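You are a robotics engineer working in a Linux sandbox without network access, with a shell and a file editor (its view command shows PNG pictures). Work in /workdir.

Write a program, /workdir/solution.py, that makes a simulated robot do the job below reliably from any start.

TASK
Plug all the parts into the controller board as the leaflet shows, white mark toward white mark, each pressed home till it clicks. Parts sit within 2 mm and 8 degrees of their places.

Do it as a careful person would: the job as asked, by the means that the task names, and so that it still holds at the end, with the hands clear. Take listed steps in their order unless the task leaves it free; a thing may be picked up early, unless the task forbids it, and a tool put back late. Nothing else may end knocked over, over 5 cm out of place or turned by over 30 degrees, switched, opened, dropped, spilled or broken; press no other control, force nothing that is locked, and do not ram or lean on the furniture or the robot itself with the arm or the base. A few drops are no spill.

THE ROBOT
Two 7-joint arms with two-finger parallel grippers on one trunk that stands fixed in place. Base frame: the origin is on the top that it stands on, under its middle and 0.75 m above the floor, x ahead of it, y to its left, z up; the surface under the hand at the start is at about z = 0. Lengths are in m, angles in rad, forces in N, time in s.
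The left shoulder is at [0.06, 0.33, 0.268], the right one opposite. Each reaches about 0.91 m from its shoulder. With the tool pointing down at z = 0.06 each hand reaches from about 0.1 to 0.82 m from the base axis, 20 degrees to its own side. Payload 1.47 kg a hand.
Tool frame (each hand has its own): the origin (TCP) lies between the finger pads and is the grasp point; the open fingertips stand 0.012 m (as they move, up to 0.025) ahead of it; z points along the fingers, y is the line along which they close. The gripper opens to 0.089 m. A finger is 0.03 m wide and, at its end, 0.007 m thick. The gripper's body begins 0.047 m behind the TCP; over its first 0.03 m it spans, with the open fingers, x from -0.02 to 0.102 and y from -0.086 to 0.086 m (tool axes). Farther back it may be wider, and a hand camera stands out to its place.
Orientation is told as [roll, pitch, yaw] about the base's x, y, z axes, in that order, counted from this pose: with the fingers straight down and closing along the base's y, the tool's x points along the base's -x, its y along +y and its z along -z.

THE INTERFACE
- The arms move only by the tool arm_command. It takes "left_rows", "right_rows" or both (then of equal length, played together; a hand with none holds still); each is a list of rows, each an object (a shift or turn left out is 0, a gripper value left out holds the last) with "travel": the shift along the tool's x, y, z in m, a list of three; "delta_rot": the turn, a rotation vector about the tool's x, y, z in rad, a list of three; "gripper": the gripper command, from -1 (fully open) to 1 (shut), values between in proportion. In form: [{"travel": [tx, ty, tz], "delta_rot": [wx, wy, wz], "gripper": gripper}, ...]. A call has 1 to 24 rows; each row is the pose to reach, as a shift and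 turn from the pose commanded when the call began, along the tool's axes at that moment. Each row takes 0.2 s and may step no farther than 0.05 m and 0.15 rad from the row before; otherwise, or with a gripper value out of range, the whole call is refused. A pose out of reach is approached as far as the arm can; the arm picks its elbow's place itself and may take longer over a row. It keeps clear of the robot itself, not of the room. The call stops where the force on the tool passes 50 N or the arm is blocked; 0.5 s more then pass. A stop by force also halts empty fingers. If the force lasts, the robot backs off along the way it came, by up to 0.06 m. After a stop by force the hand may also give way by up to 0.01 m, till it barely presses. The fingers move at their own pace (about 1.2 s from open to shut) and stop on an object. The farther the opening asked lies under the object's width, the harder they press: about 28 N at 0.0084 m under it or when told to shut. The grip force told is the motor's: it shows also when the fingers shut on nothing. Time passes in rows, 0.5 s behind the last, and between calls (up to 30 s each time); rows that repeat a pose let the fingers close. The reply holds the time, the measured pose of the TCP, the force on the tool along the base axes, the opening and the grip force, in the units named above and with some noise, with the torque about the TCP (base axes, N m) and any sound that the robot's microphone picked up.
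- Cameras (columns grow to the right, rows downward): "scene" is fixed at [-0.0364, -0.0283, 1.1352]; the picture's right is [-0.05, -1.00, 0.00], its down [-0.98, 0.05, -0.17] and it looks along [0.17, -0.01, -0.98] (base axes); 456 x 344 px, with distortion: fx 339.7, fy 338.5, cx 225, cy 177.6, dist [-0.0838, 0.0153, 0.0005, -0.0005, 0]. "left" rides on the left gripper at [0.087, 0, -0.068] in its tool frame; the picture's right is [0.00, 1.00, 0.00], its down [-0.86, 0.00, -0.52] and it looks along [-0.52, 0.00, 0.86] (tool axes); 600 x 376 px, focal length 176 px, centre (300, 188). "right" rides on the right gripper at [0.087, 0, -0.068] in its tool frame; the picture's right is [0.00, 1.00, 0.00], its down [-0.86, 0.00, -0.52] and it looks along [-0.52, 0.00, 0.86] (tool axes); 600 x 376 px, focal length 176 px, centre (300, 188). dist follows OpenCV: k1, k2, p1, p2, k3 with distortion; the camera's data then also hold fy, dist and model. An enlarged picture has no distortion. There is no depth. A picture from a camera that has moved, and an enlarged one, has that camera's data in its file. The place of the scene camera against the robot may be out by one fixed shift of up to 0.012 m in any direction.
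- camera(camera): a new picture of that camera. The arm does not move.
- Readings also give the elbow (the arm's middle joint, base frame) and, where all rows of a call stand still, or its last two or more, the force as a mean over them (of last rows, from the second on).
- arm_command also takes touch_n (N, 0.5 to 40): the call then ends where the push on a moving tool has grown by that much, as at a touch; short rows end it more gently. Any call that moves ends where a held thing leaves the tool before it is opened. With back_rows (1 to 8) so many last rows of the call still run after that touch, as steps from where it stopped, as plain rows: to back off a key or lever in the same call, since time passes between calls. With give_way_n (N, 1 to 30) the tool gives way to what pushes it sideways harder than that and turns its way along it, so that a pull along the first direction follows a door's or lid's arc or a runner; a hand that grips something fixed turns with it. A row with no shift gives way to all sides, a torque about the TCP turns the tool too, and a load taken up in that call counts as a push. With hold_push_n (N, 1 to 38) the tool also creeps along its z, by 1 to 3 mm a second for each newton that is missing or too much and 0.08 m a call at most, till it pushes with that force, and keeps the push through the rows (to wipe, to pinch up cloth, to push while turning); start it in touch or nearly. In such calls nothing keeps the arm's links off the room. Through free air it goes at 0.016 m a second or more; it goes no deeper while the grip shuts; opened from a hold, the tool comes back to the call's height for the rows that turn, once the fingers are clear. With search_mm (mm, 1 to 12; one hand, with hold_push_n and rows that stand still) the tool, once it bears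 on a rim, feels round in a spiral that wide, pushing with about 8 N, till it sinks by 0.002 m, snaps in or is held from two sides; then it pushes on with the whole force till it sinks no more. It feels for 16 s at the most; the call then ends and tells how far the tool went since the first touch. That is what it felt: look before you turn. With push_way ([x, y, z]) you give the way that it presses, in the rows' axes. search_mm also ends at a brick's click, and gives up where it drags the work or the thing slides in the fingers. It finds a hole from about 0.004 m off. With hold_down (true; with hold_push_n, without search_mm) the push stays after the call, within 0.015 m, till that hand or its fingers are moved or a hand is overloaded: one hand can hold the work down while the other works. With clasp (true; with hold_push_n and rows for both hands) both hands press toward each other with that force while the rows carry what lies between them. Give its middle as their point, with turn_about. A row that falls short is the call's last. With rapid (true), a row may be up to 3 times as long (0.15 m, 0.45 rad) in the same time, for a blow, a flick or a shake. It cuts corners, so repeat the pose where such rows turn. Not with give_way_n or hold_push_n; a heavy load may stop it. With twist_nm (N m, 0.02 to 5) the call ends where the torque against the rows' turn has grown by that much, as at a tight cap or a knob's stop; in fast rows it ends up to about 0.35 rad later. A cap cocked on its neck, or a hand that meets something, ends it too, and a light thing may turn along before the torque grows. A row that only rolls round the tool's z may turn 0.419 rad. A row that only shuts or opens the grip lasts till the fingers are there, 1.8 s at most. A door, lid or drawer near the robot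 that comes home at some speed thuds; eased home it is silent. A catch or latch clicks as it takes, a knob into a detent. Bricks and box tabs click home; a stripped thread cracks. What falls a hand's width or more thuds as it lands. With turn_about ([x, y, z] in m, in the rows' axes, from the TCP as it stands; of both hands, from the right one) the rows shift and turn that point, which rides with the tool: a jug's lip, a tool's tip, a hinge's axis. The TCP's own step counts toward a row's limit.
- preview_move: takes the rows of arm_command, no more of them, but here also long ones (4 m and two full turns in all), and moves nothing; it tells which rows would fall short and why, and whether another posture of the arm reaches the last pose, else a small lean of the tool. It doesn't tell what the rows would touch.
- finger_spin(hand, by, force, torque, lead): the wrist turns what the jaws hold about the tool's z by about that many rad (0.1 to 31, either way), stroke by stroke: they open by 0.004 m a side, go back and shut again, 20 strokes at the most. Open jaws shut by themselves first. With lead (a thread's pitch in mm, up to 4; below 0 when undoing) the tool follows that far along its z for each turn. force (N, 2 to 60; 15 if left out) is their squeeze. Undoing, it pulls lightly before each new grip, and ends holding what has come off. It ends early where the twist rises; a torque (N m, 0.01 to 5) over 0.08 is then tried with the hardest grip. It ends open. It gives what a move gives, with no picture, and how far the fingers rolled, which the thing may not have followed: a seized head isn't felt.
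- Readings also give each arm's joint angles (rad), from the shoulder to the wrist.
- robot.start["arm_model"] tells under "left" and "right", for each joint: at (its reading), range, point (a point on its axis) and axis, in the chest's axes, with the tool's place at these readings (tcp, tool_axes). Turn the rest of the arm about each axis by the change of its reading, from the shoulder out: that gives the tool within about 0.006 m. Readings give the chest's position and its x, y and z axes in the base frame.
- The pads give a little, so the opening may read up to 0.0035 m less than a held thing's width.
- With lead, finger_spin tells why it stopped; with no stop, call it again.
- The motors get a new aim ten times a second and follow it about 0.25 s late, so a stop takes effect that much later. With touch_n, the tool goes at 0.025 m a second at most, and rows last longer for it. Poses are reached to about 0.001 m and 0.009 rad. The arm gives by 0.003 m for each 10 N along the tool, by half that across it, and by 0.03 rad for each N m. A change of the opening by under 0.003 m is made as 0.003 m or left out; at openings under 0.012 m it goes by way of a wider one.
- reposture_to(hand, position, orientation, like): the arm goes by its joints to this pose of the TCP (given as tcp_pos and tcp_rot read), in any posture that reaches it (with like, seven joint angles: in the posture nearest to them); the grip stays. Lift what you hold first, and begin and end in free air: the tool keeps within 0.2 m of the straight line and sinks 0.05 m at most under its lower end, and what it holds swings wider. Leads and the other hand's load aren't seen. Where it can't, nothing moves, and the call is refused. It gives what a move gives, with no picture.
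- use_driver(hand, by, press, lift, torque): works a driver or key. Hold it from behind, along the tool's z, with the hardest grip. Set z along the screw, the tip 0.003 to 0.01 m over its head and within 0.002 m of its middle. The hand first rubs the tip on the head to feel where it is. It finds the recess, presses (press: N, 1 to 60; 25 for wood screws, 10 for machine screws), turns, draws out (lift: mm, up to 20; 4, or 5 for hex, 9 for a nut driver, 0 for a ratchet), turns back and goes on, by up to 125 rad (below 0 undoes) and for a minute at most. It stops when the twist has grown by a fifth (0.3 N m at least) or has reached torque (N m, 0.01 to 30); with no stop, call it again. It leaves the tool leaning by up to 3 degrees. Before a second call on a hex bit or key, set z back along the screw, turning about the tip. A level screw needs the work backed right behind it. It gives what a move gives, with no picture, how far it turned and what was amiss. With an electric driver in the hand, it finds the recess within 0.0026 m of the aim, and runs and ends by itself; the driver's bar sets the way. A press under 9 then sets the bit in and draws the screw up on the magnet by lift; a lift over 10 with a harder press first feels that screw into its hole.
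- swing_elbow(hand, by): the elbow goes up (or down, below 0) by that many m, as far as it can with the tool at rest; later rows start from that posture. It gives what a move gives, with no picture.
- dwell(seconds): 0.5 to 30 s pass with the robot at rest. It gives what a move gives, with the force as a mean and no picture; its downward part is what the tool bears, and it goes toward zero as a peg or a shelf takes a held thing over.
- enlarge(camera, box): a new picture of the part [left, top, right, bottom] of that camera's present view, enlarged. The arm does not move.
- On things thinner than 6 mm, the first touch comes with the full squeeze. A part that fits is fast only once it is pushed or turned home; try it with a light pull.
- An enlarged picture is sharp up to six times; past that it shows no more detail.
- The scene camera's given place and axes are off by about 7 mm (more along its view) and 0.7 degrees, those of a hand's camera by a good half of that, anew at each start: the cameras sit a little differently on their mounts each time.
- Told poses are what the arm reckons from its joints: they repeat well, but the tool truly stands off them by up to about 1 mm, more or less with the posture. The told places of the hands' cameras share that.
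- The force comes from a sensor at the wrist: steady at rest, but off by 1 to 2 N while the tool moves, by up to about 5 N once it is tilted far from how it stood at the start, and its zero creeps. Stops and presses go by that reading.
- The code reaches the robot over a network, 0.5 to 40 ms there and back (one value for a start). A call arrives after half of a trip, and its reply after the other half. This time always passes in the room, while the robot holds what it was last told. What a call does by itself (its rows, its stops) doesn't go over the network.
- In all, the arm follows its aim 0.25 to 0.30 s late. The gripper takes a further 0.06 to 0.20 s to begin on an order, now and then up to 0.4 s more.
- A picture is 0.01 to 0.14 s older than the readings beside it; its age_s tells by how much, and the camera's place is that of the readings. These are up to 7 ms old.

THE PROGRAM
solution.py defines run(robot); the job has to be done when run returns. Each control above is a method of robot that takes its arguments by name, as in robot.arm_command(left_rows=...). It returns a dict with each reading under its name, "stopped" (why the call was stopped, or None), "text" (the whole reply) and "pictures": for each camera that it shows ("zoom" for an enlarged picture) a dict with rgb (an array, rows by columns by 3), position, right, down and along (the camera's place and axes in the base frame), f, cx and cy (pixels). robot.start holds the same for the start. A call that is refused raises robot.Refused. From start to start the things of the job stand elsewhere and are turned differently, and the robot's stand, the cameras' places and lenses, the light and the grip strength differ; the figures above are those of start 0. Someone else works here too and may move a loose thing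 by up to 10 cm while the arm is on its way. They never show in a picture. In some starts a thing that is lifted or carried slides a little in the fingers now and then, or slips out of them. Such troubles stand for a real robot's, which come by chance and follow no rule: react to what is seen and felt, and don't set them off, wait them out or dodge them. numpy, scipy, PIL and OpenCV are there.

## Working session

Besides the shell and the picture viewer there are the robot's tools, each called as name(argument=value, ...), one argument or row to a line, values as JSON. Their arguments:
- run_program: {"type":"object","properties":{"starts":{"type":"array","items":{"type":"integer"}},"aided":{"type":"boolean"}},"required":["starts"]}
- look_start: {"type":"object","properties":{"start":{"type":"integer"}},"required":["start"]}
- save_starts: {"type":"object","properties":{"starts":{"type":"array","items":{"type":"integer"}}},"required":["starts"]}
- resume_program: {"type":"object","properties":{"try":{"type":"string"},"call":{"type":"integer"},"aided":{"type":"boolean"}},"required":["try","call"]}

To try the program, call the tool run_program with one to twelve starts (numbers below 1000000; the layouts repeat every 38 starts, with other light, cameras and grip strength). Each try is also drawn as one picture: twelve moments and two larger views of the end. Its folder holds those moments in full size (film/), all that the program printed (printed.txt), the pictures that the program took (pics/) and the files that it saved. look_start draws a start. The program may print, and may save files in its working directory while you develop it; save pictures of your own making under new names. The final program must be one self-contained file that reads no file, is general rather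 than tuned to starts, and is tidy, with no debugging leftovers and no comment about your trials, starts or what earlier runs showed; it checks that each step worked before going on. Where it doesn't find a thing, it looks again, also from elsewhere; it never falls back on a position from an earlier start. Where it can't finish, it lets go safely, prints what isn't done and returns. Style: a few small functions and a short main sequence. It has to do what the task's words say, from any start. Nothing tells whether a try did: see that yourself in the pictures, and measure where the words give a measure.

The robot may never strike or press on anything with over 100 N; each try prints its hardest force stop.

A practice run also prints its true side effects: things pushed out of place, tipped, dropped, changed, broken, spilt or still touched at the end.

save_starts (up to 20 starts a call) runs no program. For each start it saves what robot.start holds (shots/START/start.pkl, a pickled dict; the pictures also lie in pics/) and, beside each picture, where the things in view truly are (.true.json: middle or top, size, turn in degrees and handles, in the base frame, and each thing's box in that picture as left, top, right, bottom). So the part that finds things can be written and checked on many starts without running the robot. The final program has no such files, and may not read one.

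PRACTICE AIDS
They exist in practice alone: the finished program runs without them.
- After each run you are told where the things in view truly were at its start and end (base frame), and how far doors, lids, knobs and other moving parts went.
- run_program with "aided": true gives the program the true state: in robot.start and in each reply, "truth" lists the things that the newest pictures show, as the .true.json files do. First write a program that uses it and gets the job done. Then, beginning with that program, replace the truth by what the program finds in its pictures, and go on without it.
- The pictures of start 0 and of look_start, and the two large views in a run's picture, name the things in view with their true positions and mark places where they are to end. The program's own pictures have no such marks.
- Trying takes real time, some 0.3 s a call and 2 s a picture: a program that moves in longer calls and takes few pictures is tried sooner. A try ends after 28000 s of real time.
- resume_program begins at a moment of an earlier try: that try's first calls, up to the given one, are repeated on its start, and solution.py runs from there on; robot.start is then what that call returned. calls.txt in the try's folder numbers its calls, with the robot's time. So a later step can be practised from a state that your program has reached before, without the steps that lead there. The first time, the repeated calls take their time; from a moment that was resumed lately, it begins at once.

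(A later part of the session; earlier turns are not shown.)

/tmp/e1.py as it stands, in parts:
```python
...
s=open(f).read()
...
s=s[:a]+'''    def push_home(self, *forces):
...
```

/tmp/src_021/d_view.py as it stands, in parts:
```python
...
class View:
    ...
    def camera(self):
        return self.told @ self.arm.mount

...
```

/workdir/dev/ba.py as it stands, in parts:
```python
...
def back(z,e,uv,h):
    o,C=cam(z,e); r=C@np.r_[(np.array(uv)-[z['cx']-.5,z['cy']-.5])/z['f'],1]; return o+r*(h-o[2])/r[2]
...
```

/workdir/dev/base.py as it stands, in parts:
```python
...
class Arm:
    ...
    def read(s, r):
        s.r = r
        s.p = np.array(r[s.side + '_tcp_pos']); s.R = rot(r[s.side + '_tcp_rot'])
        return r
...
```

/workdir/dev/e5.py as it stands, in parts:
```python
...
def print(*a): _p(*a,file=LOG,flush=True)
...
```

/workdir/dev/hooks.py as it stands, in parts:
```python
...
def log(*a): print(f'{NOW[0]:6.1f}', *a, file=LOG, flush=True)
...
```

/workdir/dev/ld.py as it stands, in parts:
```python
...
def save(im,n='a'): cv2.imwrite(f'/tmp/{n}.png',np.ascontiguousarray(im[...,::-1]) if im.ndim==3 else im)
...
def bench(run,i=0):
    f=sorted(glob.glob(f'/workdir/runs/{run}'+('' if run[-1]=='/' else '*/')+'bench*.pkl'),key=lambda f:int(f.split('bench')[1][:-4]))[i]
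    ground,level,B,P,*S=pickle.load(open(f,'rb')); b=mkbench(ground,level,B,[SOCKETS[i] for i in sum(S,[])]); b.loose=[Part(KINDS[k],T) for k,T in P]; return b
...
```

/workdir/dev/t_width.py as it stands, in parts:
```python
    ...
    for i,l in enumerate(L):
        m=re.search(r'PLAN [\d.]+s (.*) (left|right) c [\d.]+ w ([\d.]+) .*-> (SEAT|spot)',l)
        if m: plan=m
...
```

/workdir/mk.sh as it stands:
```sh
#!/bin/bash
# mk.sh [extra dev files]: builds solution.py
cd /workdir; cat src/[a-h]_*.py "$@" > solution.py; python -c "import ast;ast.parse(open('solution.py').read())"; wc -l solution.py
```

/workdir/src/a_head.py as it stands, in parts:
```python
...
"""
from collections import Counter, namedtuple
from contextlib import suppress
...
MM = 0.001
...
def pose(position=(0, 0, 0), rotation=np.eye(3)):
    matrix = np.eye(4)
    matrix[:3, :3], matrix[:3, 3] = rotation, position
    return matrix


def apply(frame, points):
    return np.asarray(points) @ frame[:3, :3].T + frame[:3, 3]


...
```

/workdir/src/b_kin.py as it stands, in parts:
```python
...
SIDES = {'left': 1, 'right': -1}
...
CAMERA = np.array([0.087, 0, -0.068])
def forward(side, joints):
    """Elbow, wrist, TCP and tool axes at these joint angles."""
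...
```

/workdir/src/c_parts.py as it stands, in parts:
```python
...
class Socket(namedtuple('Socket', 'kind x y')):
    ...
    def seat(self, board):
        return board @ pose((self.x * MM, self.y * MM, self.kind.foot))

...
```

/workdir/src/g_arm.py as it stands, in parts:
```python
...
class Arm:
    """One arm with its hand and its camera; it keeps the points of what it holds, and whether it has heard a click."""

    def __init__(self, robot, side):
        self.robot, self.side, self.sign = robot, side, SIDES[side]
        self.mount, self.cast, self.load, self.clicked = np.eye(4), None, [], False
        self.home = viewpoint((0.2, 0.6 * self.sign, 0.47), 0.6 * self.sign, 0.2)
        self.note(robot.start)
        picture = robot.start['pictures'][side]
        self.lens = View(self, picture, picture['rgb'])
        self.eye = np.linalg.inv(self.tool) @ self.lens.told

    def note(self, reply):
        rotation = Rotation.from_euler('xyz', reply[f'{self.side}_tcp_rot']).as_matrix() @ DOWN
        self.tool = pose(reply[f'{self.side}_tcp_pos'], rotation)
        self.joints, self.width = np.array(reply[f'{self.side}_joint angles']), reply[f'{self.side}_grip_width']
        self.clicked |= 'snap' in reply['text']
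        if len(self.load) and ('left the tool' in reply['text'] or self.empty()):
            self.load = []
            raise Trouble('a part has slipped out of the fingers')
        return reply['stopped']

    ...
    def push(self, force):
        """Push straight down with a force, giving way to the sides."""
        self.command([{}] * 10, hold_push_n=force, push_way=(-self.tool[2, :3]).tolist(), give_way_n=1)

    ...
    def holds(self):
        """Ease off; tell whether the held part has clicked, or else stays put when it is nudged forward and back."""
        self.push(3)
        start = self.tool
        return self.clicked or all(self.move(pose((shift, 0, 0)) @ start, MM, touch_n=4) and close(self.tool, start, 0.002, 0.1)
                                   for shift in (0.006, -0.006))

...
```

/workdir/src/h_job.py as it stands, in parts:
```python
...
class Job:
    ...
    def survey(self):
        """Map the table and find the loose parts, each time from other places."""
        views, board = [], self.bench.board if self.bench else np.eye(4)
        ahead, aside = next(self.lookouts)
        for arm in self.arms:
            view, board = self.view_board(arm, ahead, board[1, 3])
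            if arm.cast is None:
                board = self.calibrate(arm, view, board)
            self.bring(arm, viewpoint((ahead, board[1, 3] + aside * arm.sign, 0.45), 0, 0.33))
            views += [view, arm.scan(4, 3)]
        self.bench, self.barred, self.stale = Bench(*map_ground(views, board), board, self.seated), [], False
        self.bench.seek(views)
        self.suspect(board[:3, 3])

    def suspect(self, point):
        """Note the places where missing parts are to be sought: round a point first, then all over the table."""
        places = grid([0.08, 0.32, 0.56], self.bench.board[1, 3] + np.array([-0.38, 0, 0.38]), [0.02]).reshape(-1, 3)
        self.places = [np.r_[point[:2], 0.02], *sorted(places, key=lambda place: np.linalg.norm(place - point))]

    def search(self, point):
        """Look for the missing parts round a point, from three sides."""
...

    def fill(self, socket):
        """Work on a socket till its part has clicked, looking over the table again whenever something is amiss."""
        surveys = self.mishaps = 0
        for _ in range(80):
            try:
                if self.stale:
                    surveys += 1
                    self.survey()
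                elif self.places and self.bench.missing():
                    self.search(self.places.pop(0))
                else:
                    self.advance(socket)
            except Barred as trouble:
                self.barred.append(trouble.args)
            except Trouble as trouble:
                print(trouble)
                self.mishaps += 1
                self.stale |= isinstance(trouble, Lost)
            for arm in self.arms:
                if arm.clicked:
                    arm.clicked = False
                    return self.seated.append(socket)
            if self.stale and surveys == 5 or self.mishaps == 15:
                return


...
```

```bash
cd /workdir && cat > dev/t_ref.py <<'EOF'
exec(open('/workdir/dev/ld.py').read())
import re
num=lambda s:np.array(s.split(),float)
R=[];A=[]
for f in sorted(glob.glob('/workdir/runs/02[0-9]*/log.txt')):
    for l in open(f):
        m=re.search(r'REFUSED reposture_to (.*); nothing moved \[([^\]]*)\] \[([^\]]*)\]',l)
        if m:
            q,p=num(m[2]),num(m[3])*MM; side=min(SIDES,key=lambda s:np.linalg.norm(forward(s,q)[2]-p)); R.append((side,q,p,f))
        m=re.search(r'rep (.) \[([^\]]*)\] F \[[^\]]*\] w \S+ +\[([^\]]*)\]( |$)',l)
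        if m: A.append(({'l':'left','r':'right'}[m[1]],num(m[3]),num(m[2])*MM,f))
def feats(X):
    out=[]
    for side,q,p,f in X:
        e,w,t,ax=forward(side,q); s=np.array([1,SIDES[side],1]); out.append((e*s,w*s,t*s,apply(pose(t,ax),CAMERA)*s))
    return np.array(out)
FR,FA=feats(R),feats(A)
if __name__=='__main__':
    print(len(R),len(A))
    im=np.full((700,1400,3),255,'u1')
    for F,c in ((FA,(0,160,0)),(FR,(255,0,0))):
        for e,w,t,cam in F:
            cv2.circle(im,(int(350-(e[1]-.3)*900),int(450-e[0]*900)),2,c,-1)
            cv2.circle(im,(int(1050-w[1]*500),int(550-w[0]*700)),2,c,-1)
    cv2.circle(im,(int(350+.3*900),450+27),63,(0,0,0),1); cv2.circle(im,(350-27,450-54),5,(0,0,255),-1)
    save(im)
EOF
timeout 200 python dev/t_ref.py
```

```text
1148 3948
```

View /tmp/a.png

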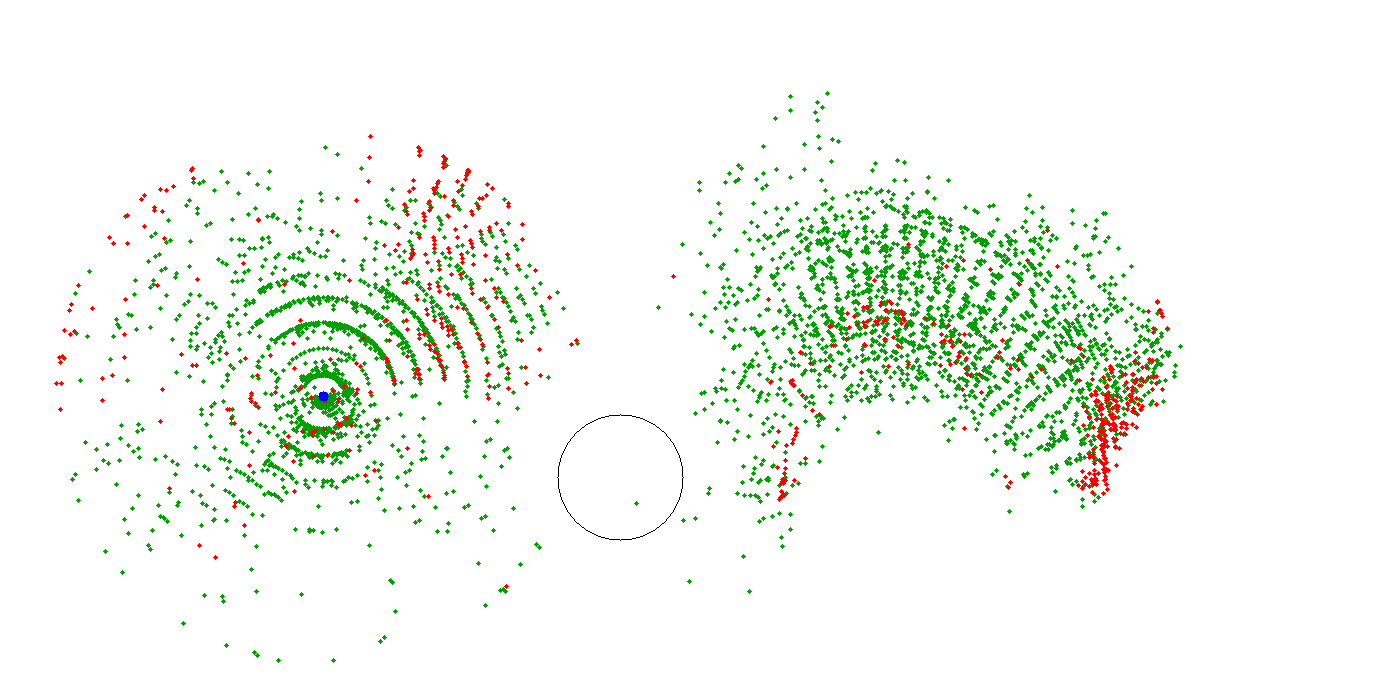

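```bash
cd /workdir && cat > /tmp/t.py <<'EOF'
__name__='x'
exec(open('/workdir/dev/t_ref.py').read())
O=np.array([.06,-.33])
def d(F,i): return np.linalg.norm(F[:,i,:2]-O,axis=1)
b=np.arange(.16,.42,.02)
print(b.round(2)); print('ref',np.histogram(d(FR,1),b)[0]); print('acc',np.histogram(d(FA,1),b)[0])
im=np.full((700,1400,3),255,'u1')
for F,X,c in ((FA,A,(0,160,0)),(FR,R,(255,0,0))):
    for (e,w,t,cam),x in zip(F,X):
        if np.linalg.norm(w[:2]-O)<.42:
            cv2.circle(im,(int((np.linalg.norm(w[:2]-O)-.15)*2400),int(700-w[2]*1100)),2,c,-1)
            cv2.circle(im,(int(700+(np.linalg.norm(w[:2]-O)-.15)*2400),int(700-np.linalg.norm(t[:2]-O)*1400)),2,c,-1)
for x in (.2,.25,.3,.35):
    for o in (0,700): im[:,o+int((x-.15)*2400)]=200
for z in (.2,.3,.4,.5): im[int(700-z*1100),:700]=200; im[int(700-(z-.1)*1400),700:]=200
save(im)
EOF
timeout 200 python /tmp/t.py; grep -h "rep [lr] \[ *2[56][0-9.]* *-\?6[34]" runs/024_start6*/log.txt | grep -oE "\[[^]]*\] *$" | sort | uniq -c | sort -rn | head -5
```

```text
[0.16 0.18 0.2  0.22 0.24 0.26 0.28 0.3  0.32 0.34 0.36 0.38 0.4 ]
ref [ 0  3 30 77 76 37 17 11  1  4  0  0]
acc [ 0  3 17 37 69 95 65 50 69 85 68 92]
     17 [-0.8 -0.2 -0.1  1.8 -0.1  1.8  2.8]  
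      7 [-0.8 -0.2 -0.2  1.8 -0.1  1.8  2.8]  
      3 [-1.1 -0.2  0.2  1.8 -0.   1.8  2.8]  
      1 [-1.2 -0.2  0.2  1.8 -0.   1.8  2.8]  
      1 [-1.1 -0.2  0.1  1.8 -0.1  1.8  2.8]  
```

View /tmp/a.png

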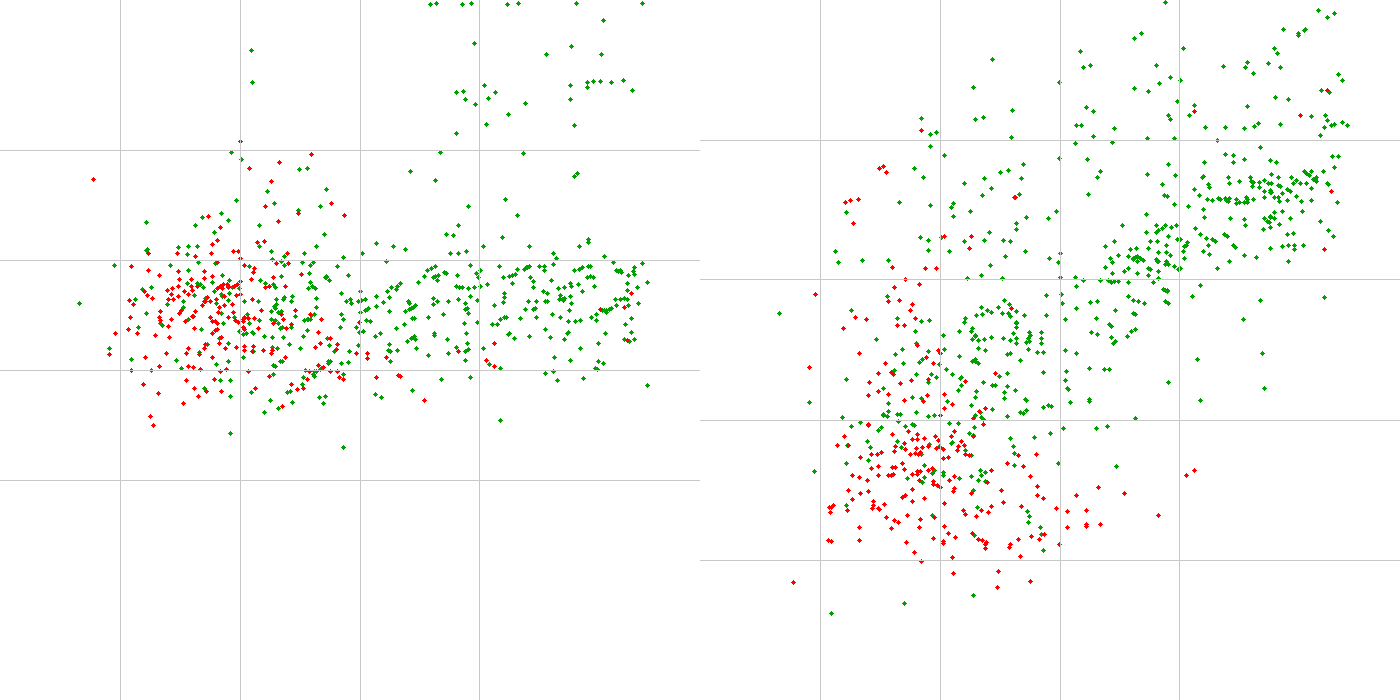

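```bash
cd /workdir && cat > /tmp/e3.py <<'EOF'
def rep(f,a,b):
    s=open(f).read(); assert s.count(a)==1,(f,a,s.count(a)); open(f,'w').write(s.replace(a,b))
f='/workdir/src/g_arm.py'
rep(f,'''    """One arm with its hand and its camera; it keeps the points of what it holds, and whether it has heard a click."""
''','''    """One arm with its hand and its camera.

    It keeps the points of what it holds, whether the part in work has clicked, and where it has heard others pop out.
    """
''')
rep(f,"self.mount, self.cast, self.load, self.clicked = np.eye(4), None, [], False","self.mount, self.cast, self.load, self.clicked, self.pops = np.eye(4), None, [], False, []")
rep(f,'''        self.clicked |= 'snap' in reply['text']
''','''        for sound in re.findall(r'\\b(?:snap|pop)\\b', reply['text']):
            if sound == 'pop' and not self.clicked:
                self.pops.append(self.tool[:3, 3])
            self.clicked = sound == 'snap'
''')
rep(f,'''        """Ease off; tell whether the held part has clicked, or else stays put when it is nudged forward and back."""
        self.push(3)
''','''        """Ease off by steps; tell whether the held part has clicked, or else stays put when it is nudged forward and back."""
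        self.push(11)
        self.push(3)
''')
rep('/workdir/src/a_head.py','from collections import','import re\nfrom collections import')
f='/workdir/src/h_job.py'
rep(f,'''            for arm in self.arms:
                if arm.clicked:
                    arm.clicked = False
                    return self.seated.append(socket)
            if self.stale and surveys == 5 or self.mishaps == 15:
                return
''','''            self.heed_sounds(socket)
            if socket in self.seated or self.stale and surveys == 5 or self.mishaps == 15:
                return
''')
rep(f,'''    def fill(self, socket):
''','''    def heed_sounds(self, socket):
        """Count the socket in work as done if its part has clicked, and any that was heard to give up its part as not."""
        for arm in self.arms:
            for point in arm.pops[:len(self.seated)]:
                self.seated.remove(min(self.seated, key=lambda done: np.linalg.norm(done.seat(self.bench.board)[:3, 3] - point)))
                self.suspect(point)
            if arm.clicked:
                self.seated.append(socket)
            arm.clicked, arm.pops = False, []

    def fill(self, socket):
''')
EOF
python /tmp/e3.py; W=150 ./lg.sh 024_start52 285 345 | grep -v REFUSED| cut -c1-170;  W=150 ./lg.sh 024_start49 435 475 | grep -v REFUSED| cut -c1-170
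```

```text
286.0 #208 l [259.2 640.3 386.1] F [0. 0. -0.2] w 88.4 
288.5 #209 rep r [527.6 -384.6 109. ] F [-0.8 0.1 -0.1] w 88.7 [-0.3 0.1 0.1 2.4 0.3 0.5 2.1] 
289.5 INSPECT v8 0.5s True 4-way plug [525.8 -388.3 7.5] tilt 90 dir 33 up x m 366 q [2.6] TRUE four-way ter err [-0.2 -0.3 -0.5] yaw 123.0 tilt 90
289.5 PLAN 4.2s 4-way plug right c 11.9 w 31.2 ([527.9 -386.9 29.8] tilt 15 yaw 33) -> spot ([507.4 -450.2 29.8] tilt 15 yaw -177)
289.5 TAKE 4-way plug
295.2 #213 r [527.9 -387.4 110.6] F [-0.5 -0.2 0. ] w 44.9 
299.0 #214 r [527.8 -386.4 29.1] F [-0.8 0.1 -0.2] w 40.8 T7} 
300.6 #215 r [528. -386.4 29.2] F [-0.8 0.1 -0.1] w 0.0 
301.8 #216 r [528. -386.4 29.2] F [-0.8 0.1 -0.1] w 9.9 
303.0 #217 r [527.6 -386.7 109.4] F [-0.5 0.2 -0.6] w 9.9 
303.0 !! take Trouble the 4-way plug was not gripped
303.0 !! advance Trouble the 4-way plug was not gripped
303.0 PLAN 4.1s 4-way plug right c 11.9 w 31.2 ([527.9 -386.9 29.8] tilt 15 yaw 33) -> spot ([507.4 -450.2 29.8] tilt 15 yaw -177)
308.6 #218 rep r [527.5 -386.7 109.7] F [-0.8 -0.1 -0.2] w 9.9 [-0.5 0.1 0.3 2.4 0.3 0.5 2.1] 
310.6 #219 r [527.8 -386.6 109.7] F [-0.6 0.1 -0.2] w 88.7 
311.7 INSPECT v9 0.4s True 4-way plug [486.2 -443.4 15.6] tilt 90 dir 114 up y m 2 q [0.4] TRUE four-way ter err [-3.8 2.6 7.6] yaw 117.0 tilt 90
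316.5 #222 rep r [522.4 -420.3 127.3] F [-0.7 -0.1 -0.4] w 88.7 [-0.3 0.1 0.1 2.2 -0. 0.8 -0.7] 
317.5 INSPECT v10 0.7s True 4-way plug [491.3 -445.5 7.5] tilt 90 dir 27 up x m 183 q [1.9 0.4] TRUE four-way ter err [1.3 0.5 -0.5] yaw 117.0 tilt 90
317.5 PLAN 4.2s 4-way plug right c 12.2 w 23.7 ([491.3 -445.5 27.1] tilt -0 yaw 117) -> spot ([510. -450. 27.1] tilt 0 yaw -93)
325.4 #225 rep r [491.2 -446.4 107.7] F [-0.7 -0.1 -0.2] w 88.7 [-0.3 0.1 -0. 2.3 0. 0.7 0.8] 
326.5 INSPECT v11 1.0s True 4-way plug [490.5 -446.2 7.5] tilt 90 dir 28 up x m 211 q [2.4 1.4 0.5] TRUE four-way ter err [0.5 -0.2 -0.5] yaw 117.0 ti
326.5 PLAN 4.3s 4-way plug right c 10.6 w 23.7 ([490.5 -446.2 27.1] tilt -0 yaw 118) -> spot ([510. -450. 27.1] tilt 0 yaw -92)
326.5 TAKE 4-way plug
333.2 #229 r [490.8 -445.8 106.8] F [-0.7 -0.1 -0.4] w 33.7 
337.0 #230 r [490.2 -445.7 26.6] F [-0.7 0. -0.2] w 33.7 T7} 
338.4 #231 r [490.1 -445.7 26.9] F [-0.8 -0.1 -0.1] w 24.1 
339.6 #232 r [490.2 -446.2 107.5] F [-0.8 0.2 -0.7] w 24.1 
343.9 #233 rep r [510.1 -450.3 106.8] F [-0.7 0. -0.4] w 24.1 [-0.3 0.2 0. 2.2 -0. 0.8 -1.8] 
436.0 #284 rep r [431. -10.7 115.1] F [0.2 0.4 0. ] w 88.8 [0.2 0.3 0.4 2. 0. 1. -2.3] 
437.1 INSPECT v15 1.5s True yellow fuse [435.1 -11.9 7.1] tilt 102 dir -9 up x m 351 q [2.6 2.8 2.5] TRUE yellow plug- err [-0.9 1.1 -1.9] yaw 79.0 ti
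437.1 PLAN 6.4s yellow fuse right c 12.1 w 27.5 ([433.7 -14.4 35.5] tilt -12 yaw -10) -> spot ([451.1 -443.5 32.9] tilt -0 yaw -100)
437.1 TAKE yellow fuse
446.4 #288 r [434.3 -14.7 115. ] F [0.2 0.1 0.1] w 37.6 
450.2 #289 r [433.2 -15. 35.7] F [0.1 0.4 0.5] w 37.6 T7} 
452.2 #290 r [432.9 -13.8 36.8] F [0.2 0.2 1.1] w 0.0 stopped in row 1 (right hand): the held thing left the tool stopped in row 1 (right hand): the h
453.4 #291 r [432.7 -13.8 36.8] F [-0.2 0.5 0.6] w 10.1 
455.4 #292 r [433.8 -14.5 116.1] F [0. 0.4 0.3] w 10.1 
455.4 !! take Trouble the yellow fuse was not gripped
455.4 !! advance Trouble the yellow fuse was not gripped
455.4 PLAN 5.1s yellow fuse right c 12.0 w 27.5 ([433.7 -14.4 35.5] tilt -12 yaw -10) -> spot ([451.1 -443.5 32.9] tilt -0 yaw -100)
461.8 #293 rep r [433.9 -14.7 115.2] F [0. 0.4 0.3] w 10.1 [0.2 0.3 0.5 2.1 0.1 0.9 -2.4] 
463.8 #294 r [433.8 -14.7 115. ] F [0. 0.4 0.4] w 88.8 
464.8 INSPECT v16 0.4s True yellow fuse [437.8 0.6 4.3] tilt 87 dir -10 up x m 613 q [3.2] TRUE yellow plug- err [-0.2 1.6 -0.7] yaw 80.0 tilt 88
469.2 #297 rep r [341.4 -125.1 374.6] F [0.2 0.7 -0.4] w 88.8 [0.6 -0.2 0. 1.8 0. 1.8 0. ] 
472.7 #298 rep r [430.7 -41.3 116.1] F [0. 0.6 0.2] w 88.8 [0.4 0.2 0.2 2.2 -0. 0.8 2.4] 
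473.8 INSPECT v17 0.8s True yellow fuse [438. 0.5 4.4] tilt 87 dir -10 up x m 470 q [2.7 3.1] TRUE yellow plug- err [-0. 1.5 -0.6] yaw 80.0 tilt 88
473.8 PLAN 10.2s yellow fuse right c 15.6 w 29.5 ([445.5 -0.9 28.1] tilt 3 yaw -10) -> spot ([444.3 -456.9 28.2] tilt 0 yaw -130)
```

```bash
cd /workdir && cat runs/02[0-4]*/log.txt | grep -E "^ *[0-9.]+ +#" | sed -E 's/^.* w [0-9.]+ //; s/\{[^}]*\}//; s/\[[^]]*\]\*?//; s/(left|right)/X/g; s/-?[0-9]+(\.[0-9]+)?/N/g; s/ +/ /g' | tr '|' '\n' | sed -E 's/^ +//; s/ +$//' | cut -c1-150 | sort | uniq -c | sort -rn | awk '{k=substr($0,9,70); if(!(k in s)){s[k]=1; print}}' | head -50
```

```text
   9071 
   1401 stops so far: N, the hardest at N N
    835 stopped in row N (X hand): the force on the tool changed by as much as was asked; the commanded pose now lies on the row's line, as far along as the t
    239 heard: snap
     14 stopped (X hand): the held thing X the tool; the commanded pose is now the measured one stopped (X hand): the held thing X the tool; the commanded pos
      8 stopped in row N (X hand): the held thing X the tool; the commanded pose is now the measured one stopped in row N (X hand): the held thing X the tool;
      6 stopped in row N (X hand): the force on the tool passed its limit at N N (the readings are from after the stop); the commanded pose is now the measure
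      6 heard: pop
      6 X hand out of reach, approached as far as the arm can: row N (row N: the arm would meet the robot's body; short by N m and N rad)
      5 stops so far: N
      2 heard: thud
      1 stopped (X hand): the force on the tool passed its limit at N N (the readings are from after the stop); the commanded pose is now the measured one sto
      1 stopped (X hand): the arm was blocked (arm near the robot's body); the commanded pose is now the measured one stops so far: N
```

```bash
cd /workdir && cat > dev/t_force.py <<'EOF'
import glob,re,sys,numpy as np
for f in sorted(glob.glob(f'/workdir/runs/{sys.argv[1]}*/log.txt')):
    L=open(f).read().split('\n'); ins=False; n=0; multi=[]
    for i,l in enumerate(L):
        if ' HOME ' in l: ins=True; n=0
        if ins and "'hold_push_n': 7" in l: n+=1
        if ' TAKE ' in l: kind=l.split('TAKE')[1]
        if ' INSERT ' in l:
            ins=False
            if n>1 or 'True' not in l: multi.append((l.split()[0],kind,n,l.split()[2]))
        m=re.search(r'F \[([^\]]*)\]',l)
        if m and 'hold_push' not in l:
            F=np.linalg.norm(np.array(m[1].split(),float))
            if F>9: print(f.split('/')[-2],re.sub(' +',' ',l)[:150])
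        if 'stops so far' in l and 'hardest' in l and 'stopped' in l and 'touch' not in l: print('STOP',f.split('/')[-2],re.sub(' +',' ',l)[:250])
    print(f.split('/')[-2],'presses',sum('PRESS' in l for l in L),'takes',sum(' TAKE ' in l for l in L),multi)
EOF
python dev/t_force.py 024 | head -50
```

```text
024_start39 presses 9 takes 41 []
024_start43 presses 5 takes 33 []
024_start49 presses 11 takes 38 []
024_start52 presses 9 takes 35 []
024_start55 presses 10 takes 37 []
024_start58 presses 9 takes 37 []
024_start61 presses 8 takes 33 []
024_start66 presses 7 takes 33 []
```

```bash
cd /workdir && grep Mem /tmp/mem.log | awk '{printf "%s ", $3}'; echo; grep load /tmp/mem.log | sed 's/.*average: //' | cut -d, -f1 | tr '\n' ' '; echo; for s in 39 43 52 55 58 61 66 49; do stat -c '%y' runs/024_start$s/bench*.pkl runs/024_start$s/log.txt | cut -c12-19 | tr '\n' ' '; echo; done; ./mk.sh dev/hooks.py; df -h /workdir | tail -1
```

```text
427 1695 2926 2881 2866 2887 2889 2887 2886 2893 2898 2891 2892 2902 2902 2905 2900 2900 2903 2905 2904 2595 2268 1948 1381 1035 1018 712 683 690 407 377 
1.64 2.25 12.71 5.77 1.87 1.49 1.95 2.99 4.04 3.59 2.66 1.84 0.84 1.42 0.97 1.84 2.18 1.39 2.08 2.45 2.04 1.09 1.61 1.12 0.40 0.22 0.26 0.20 0.18 0.25 0.42 0.05 
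22:02:10 22:49:45 
22:02:15 22:38:54 
22:01:36 22:43:05 
22:01:55 22:55:37 
22:01:37 22:44:28 
22:02:25 22:44:11 
22:02:02 22:39:19 
22:02:00 22:46:19 
1653 solution.py
/dev/vda        252G   16G   66G  19% /
```

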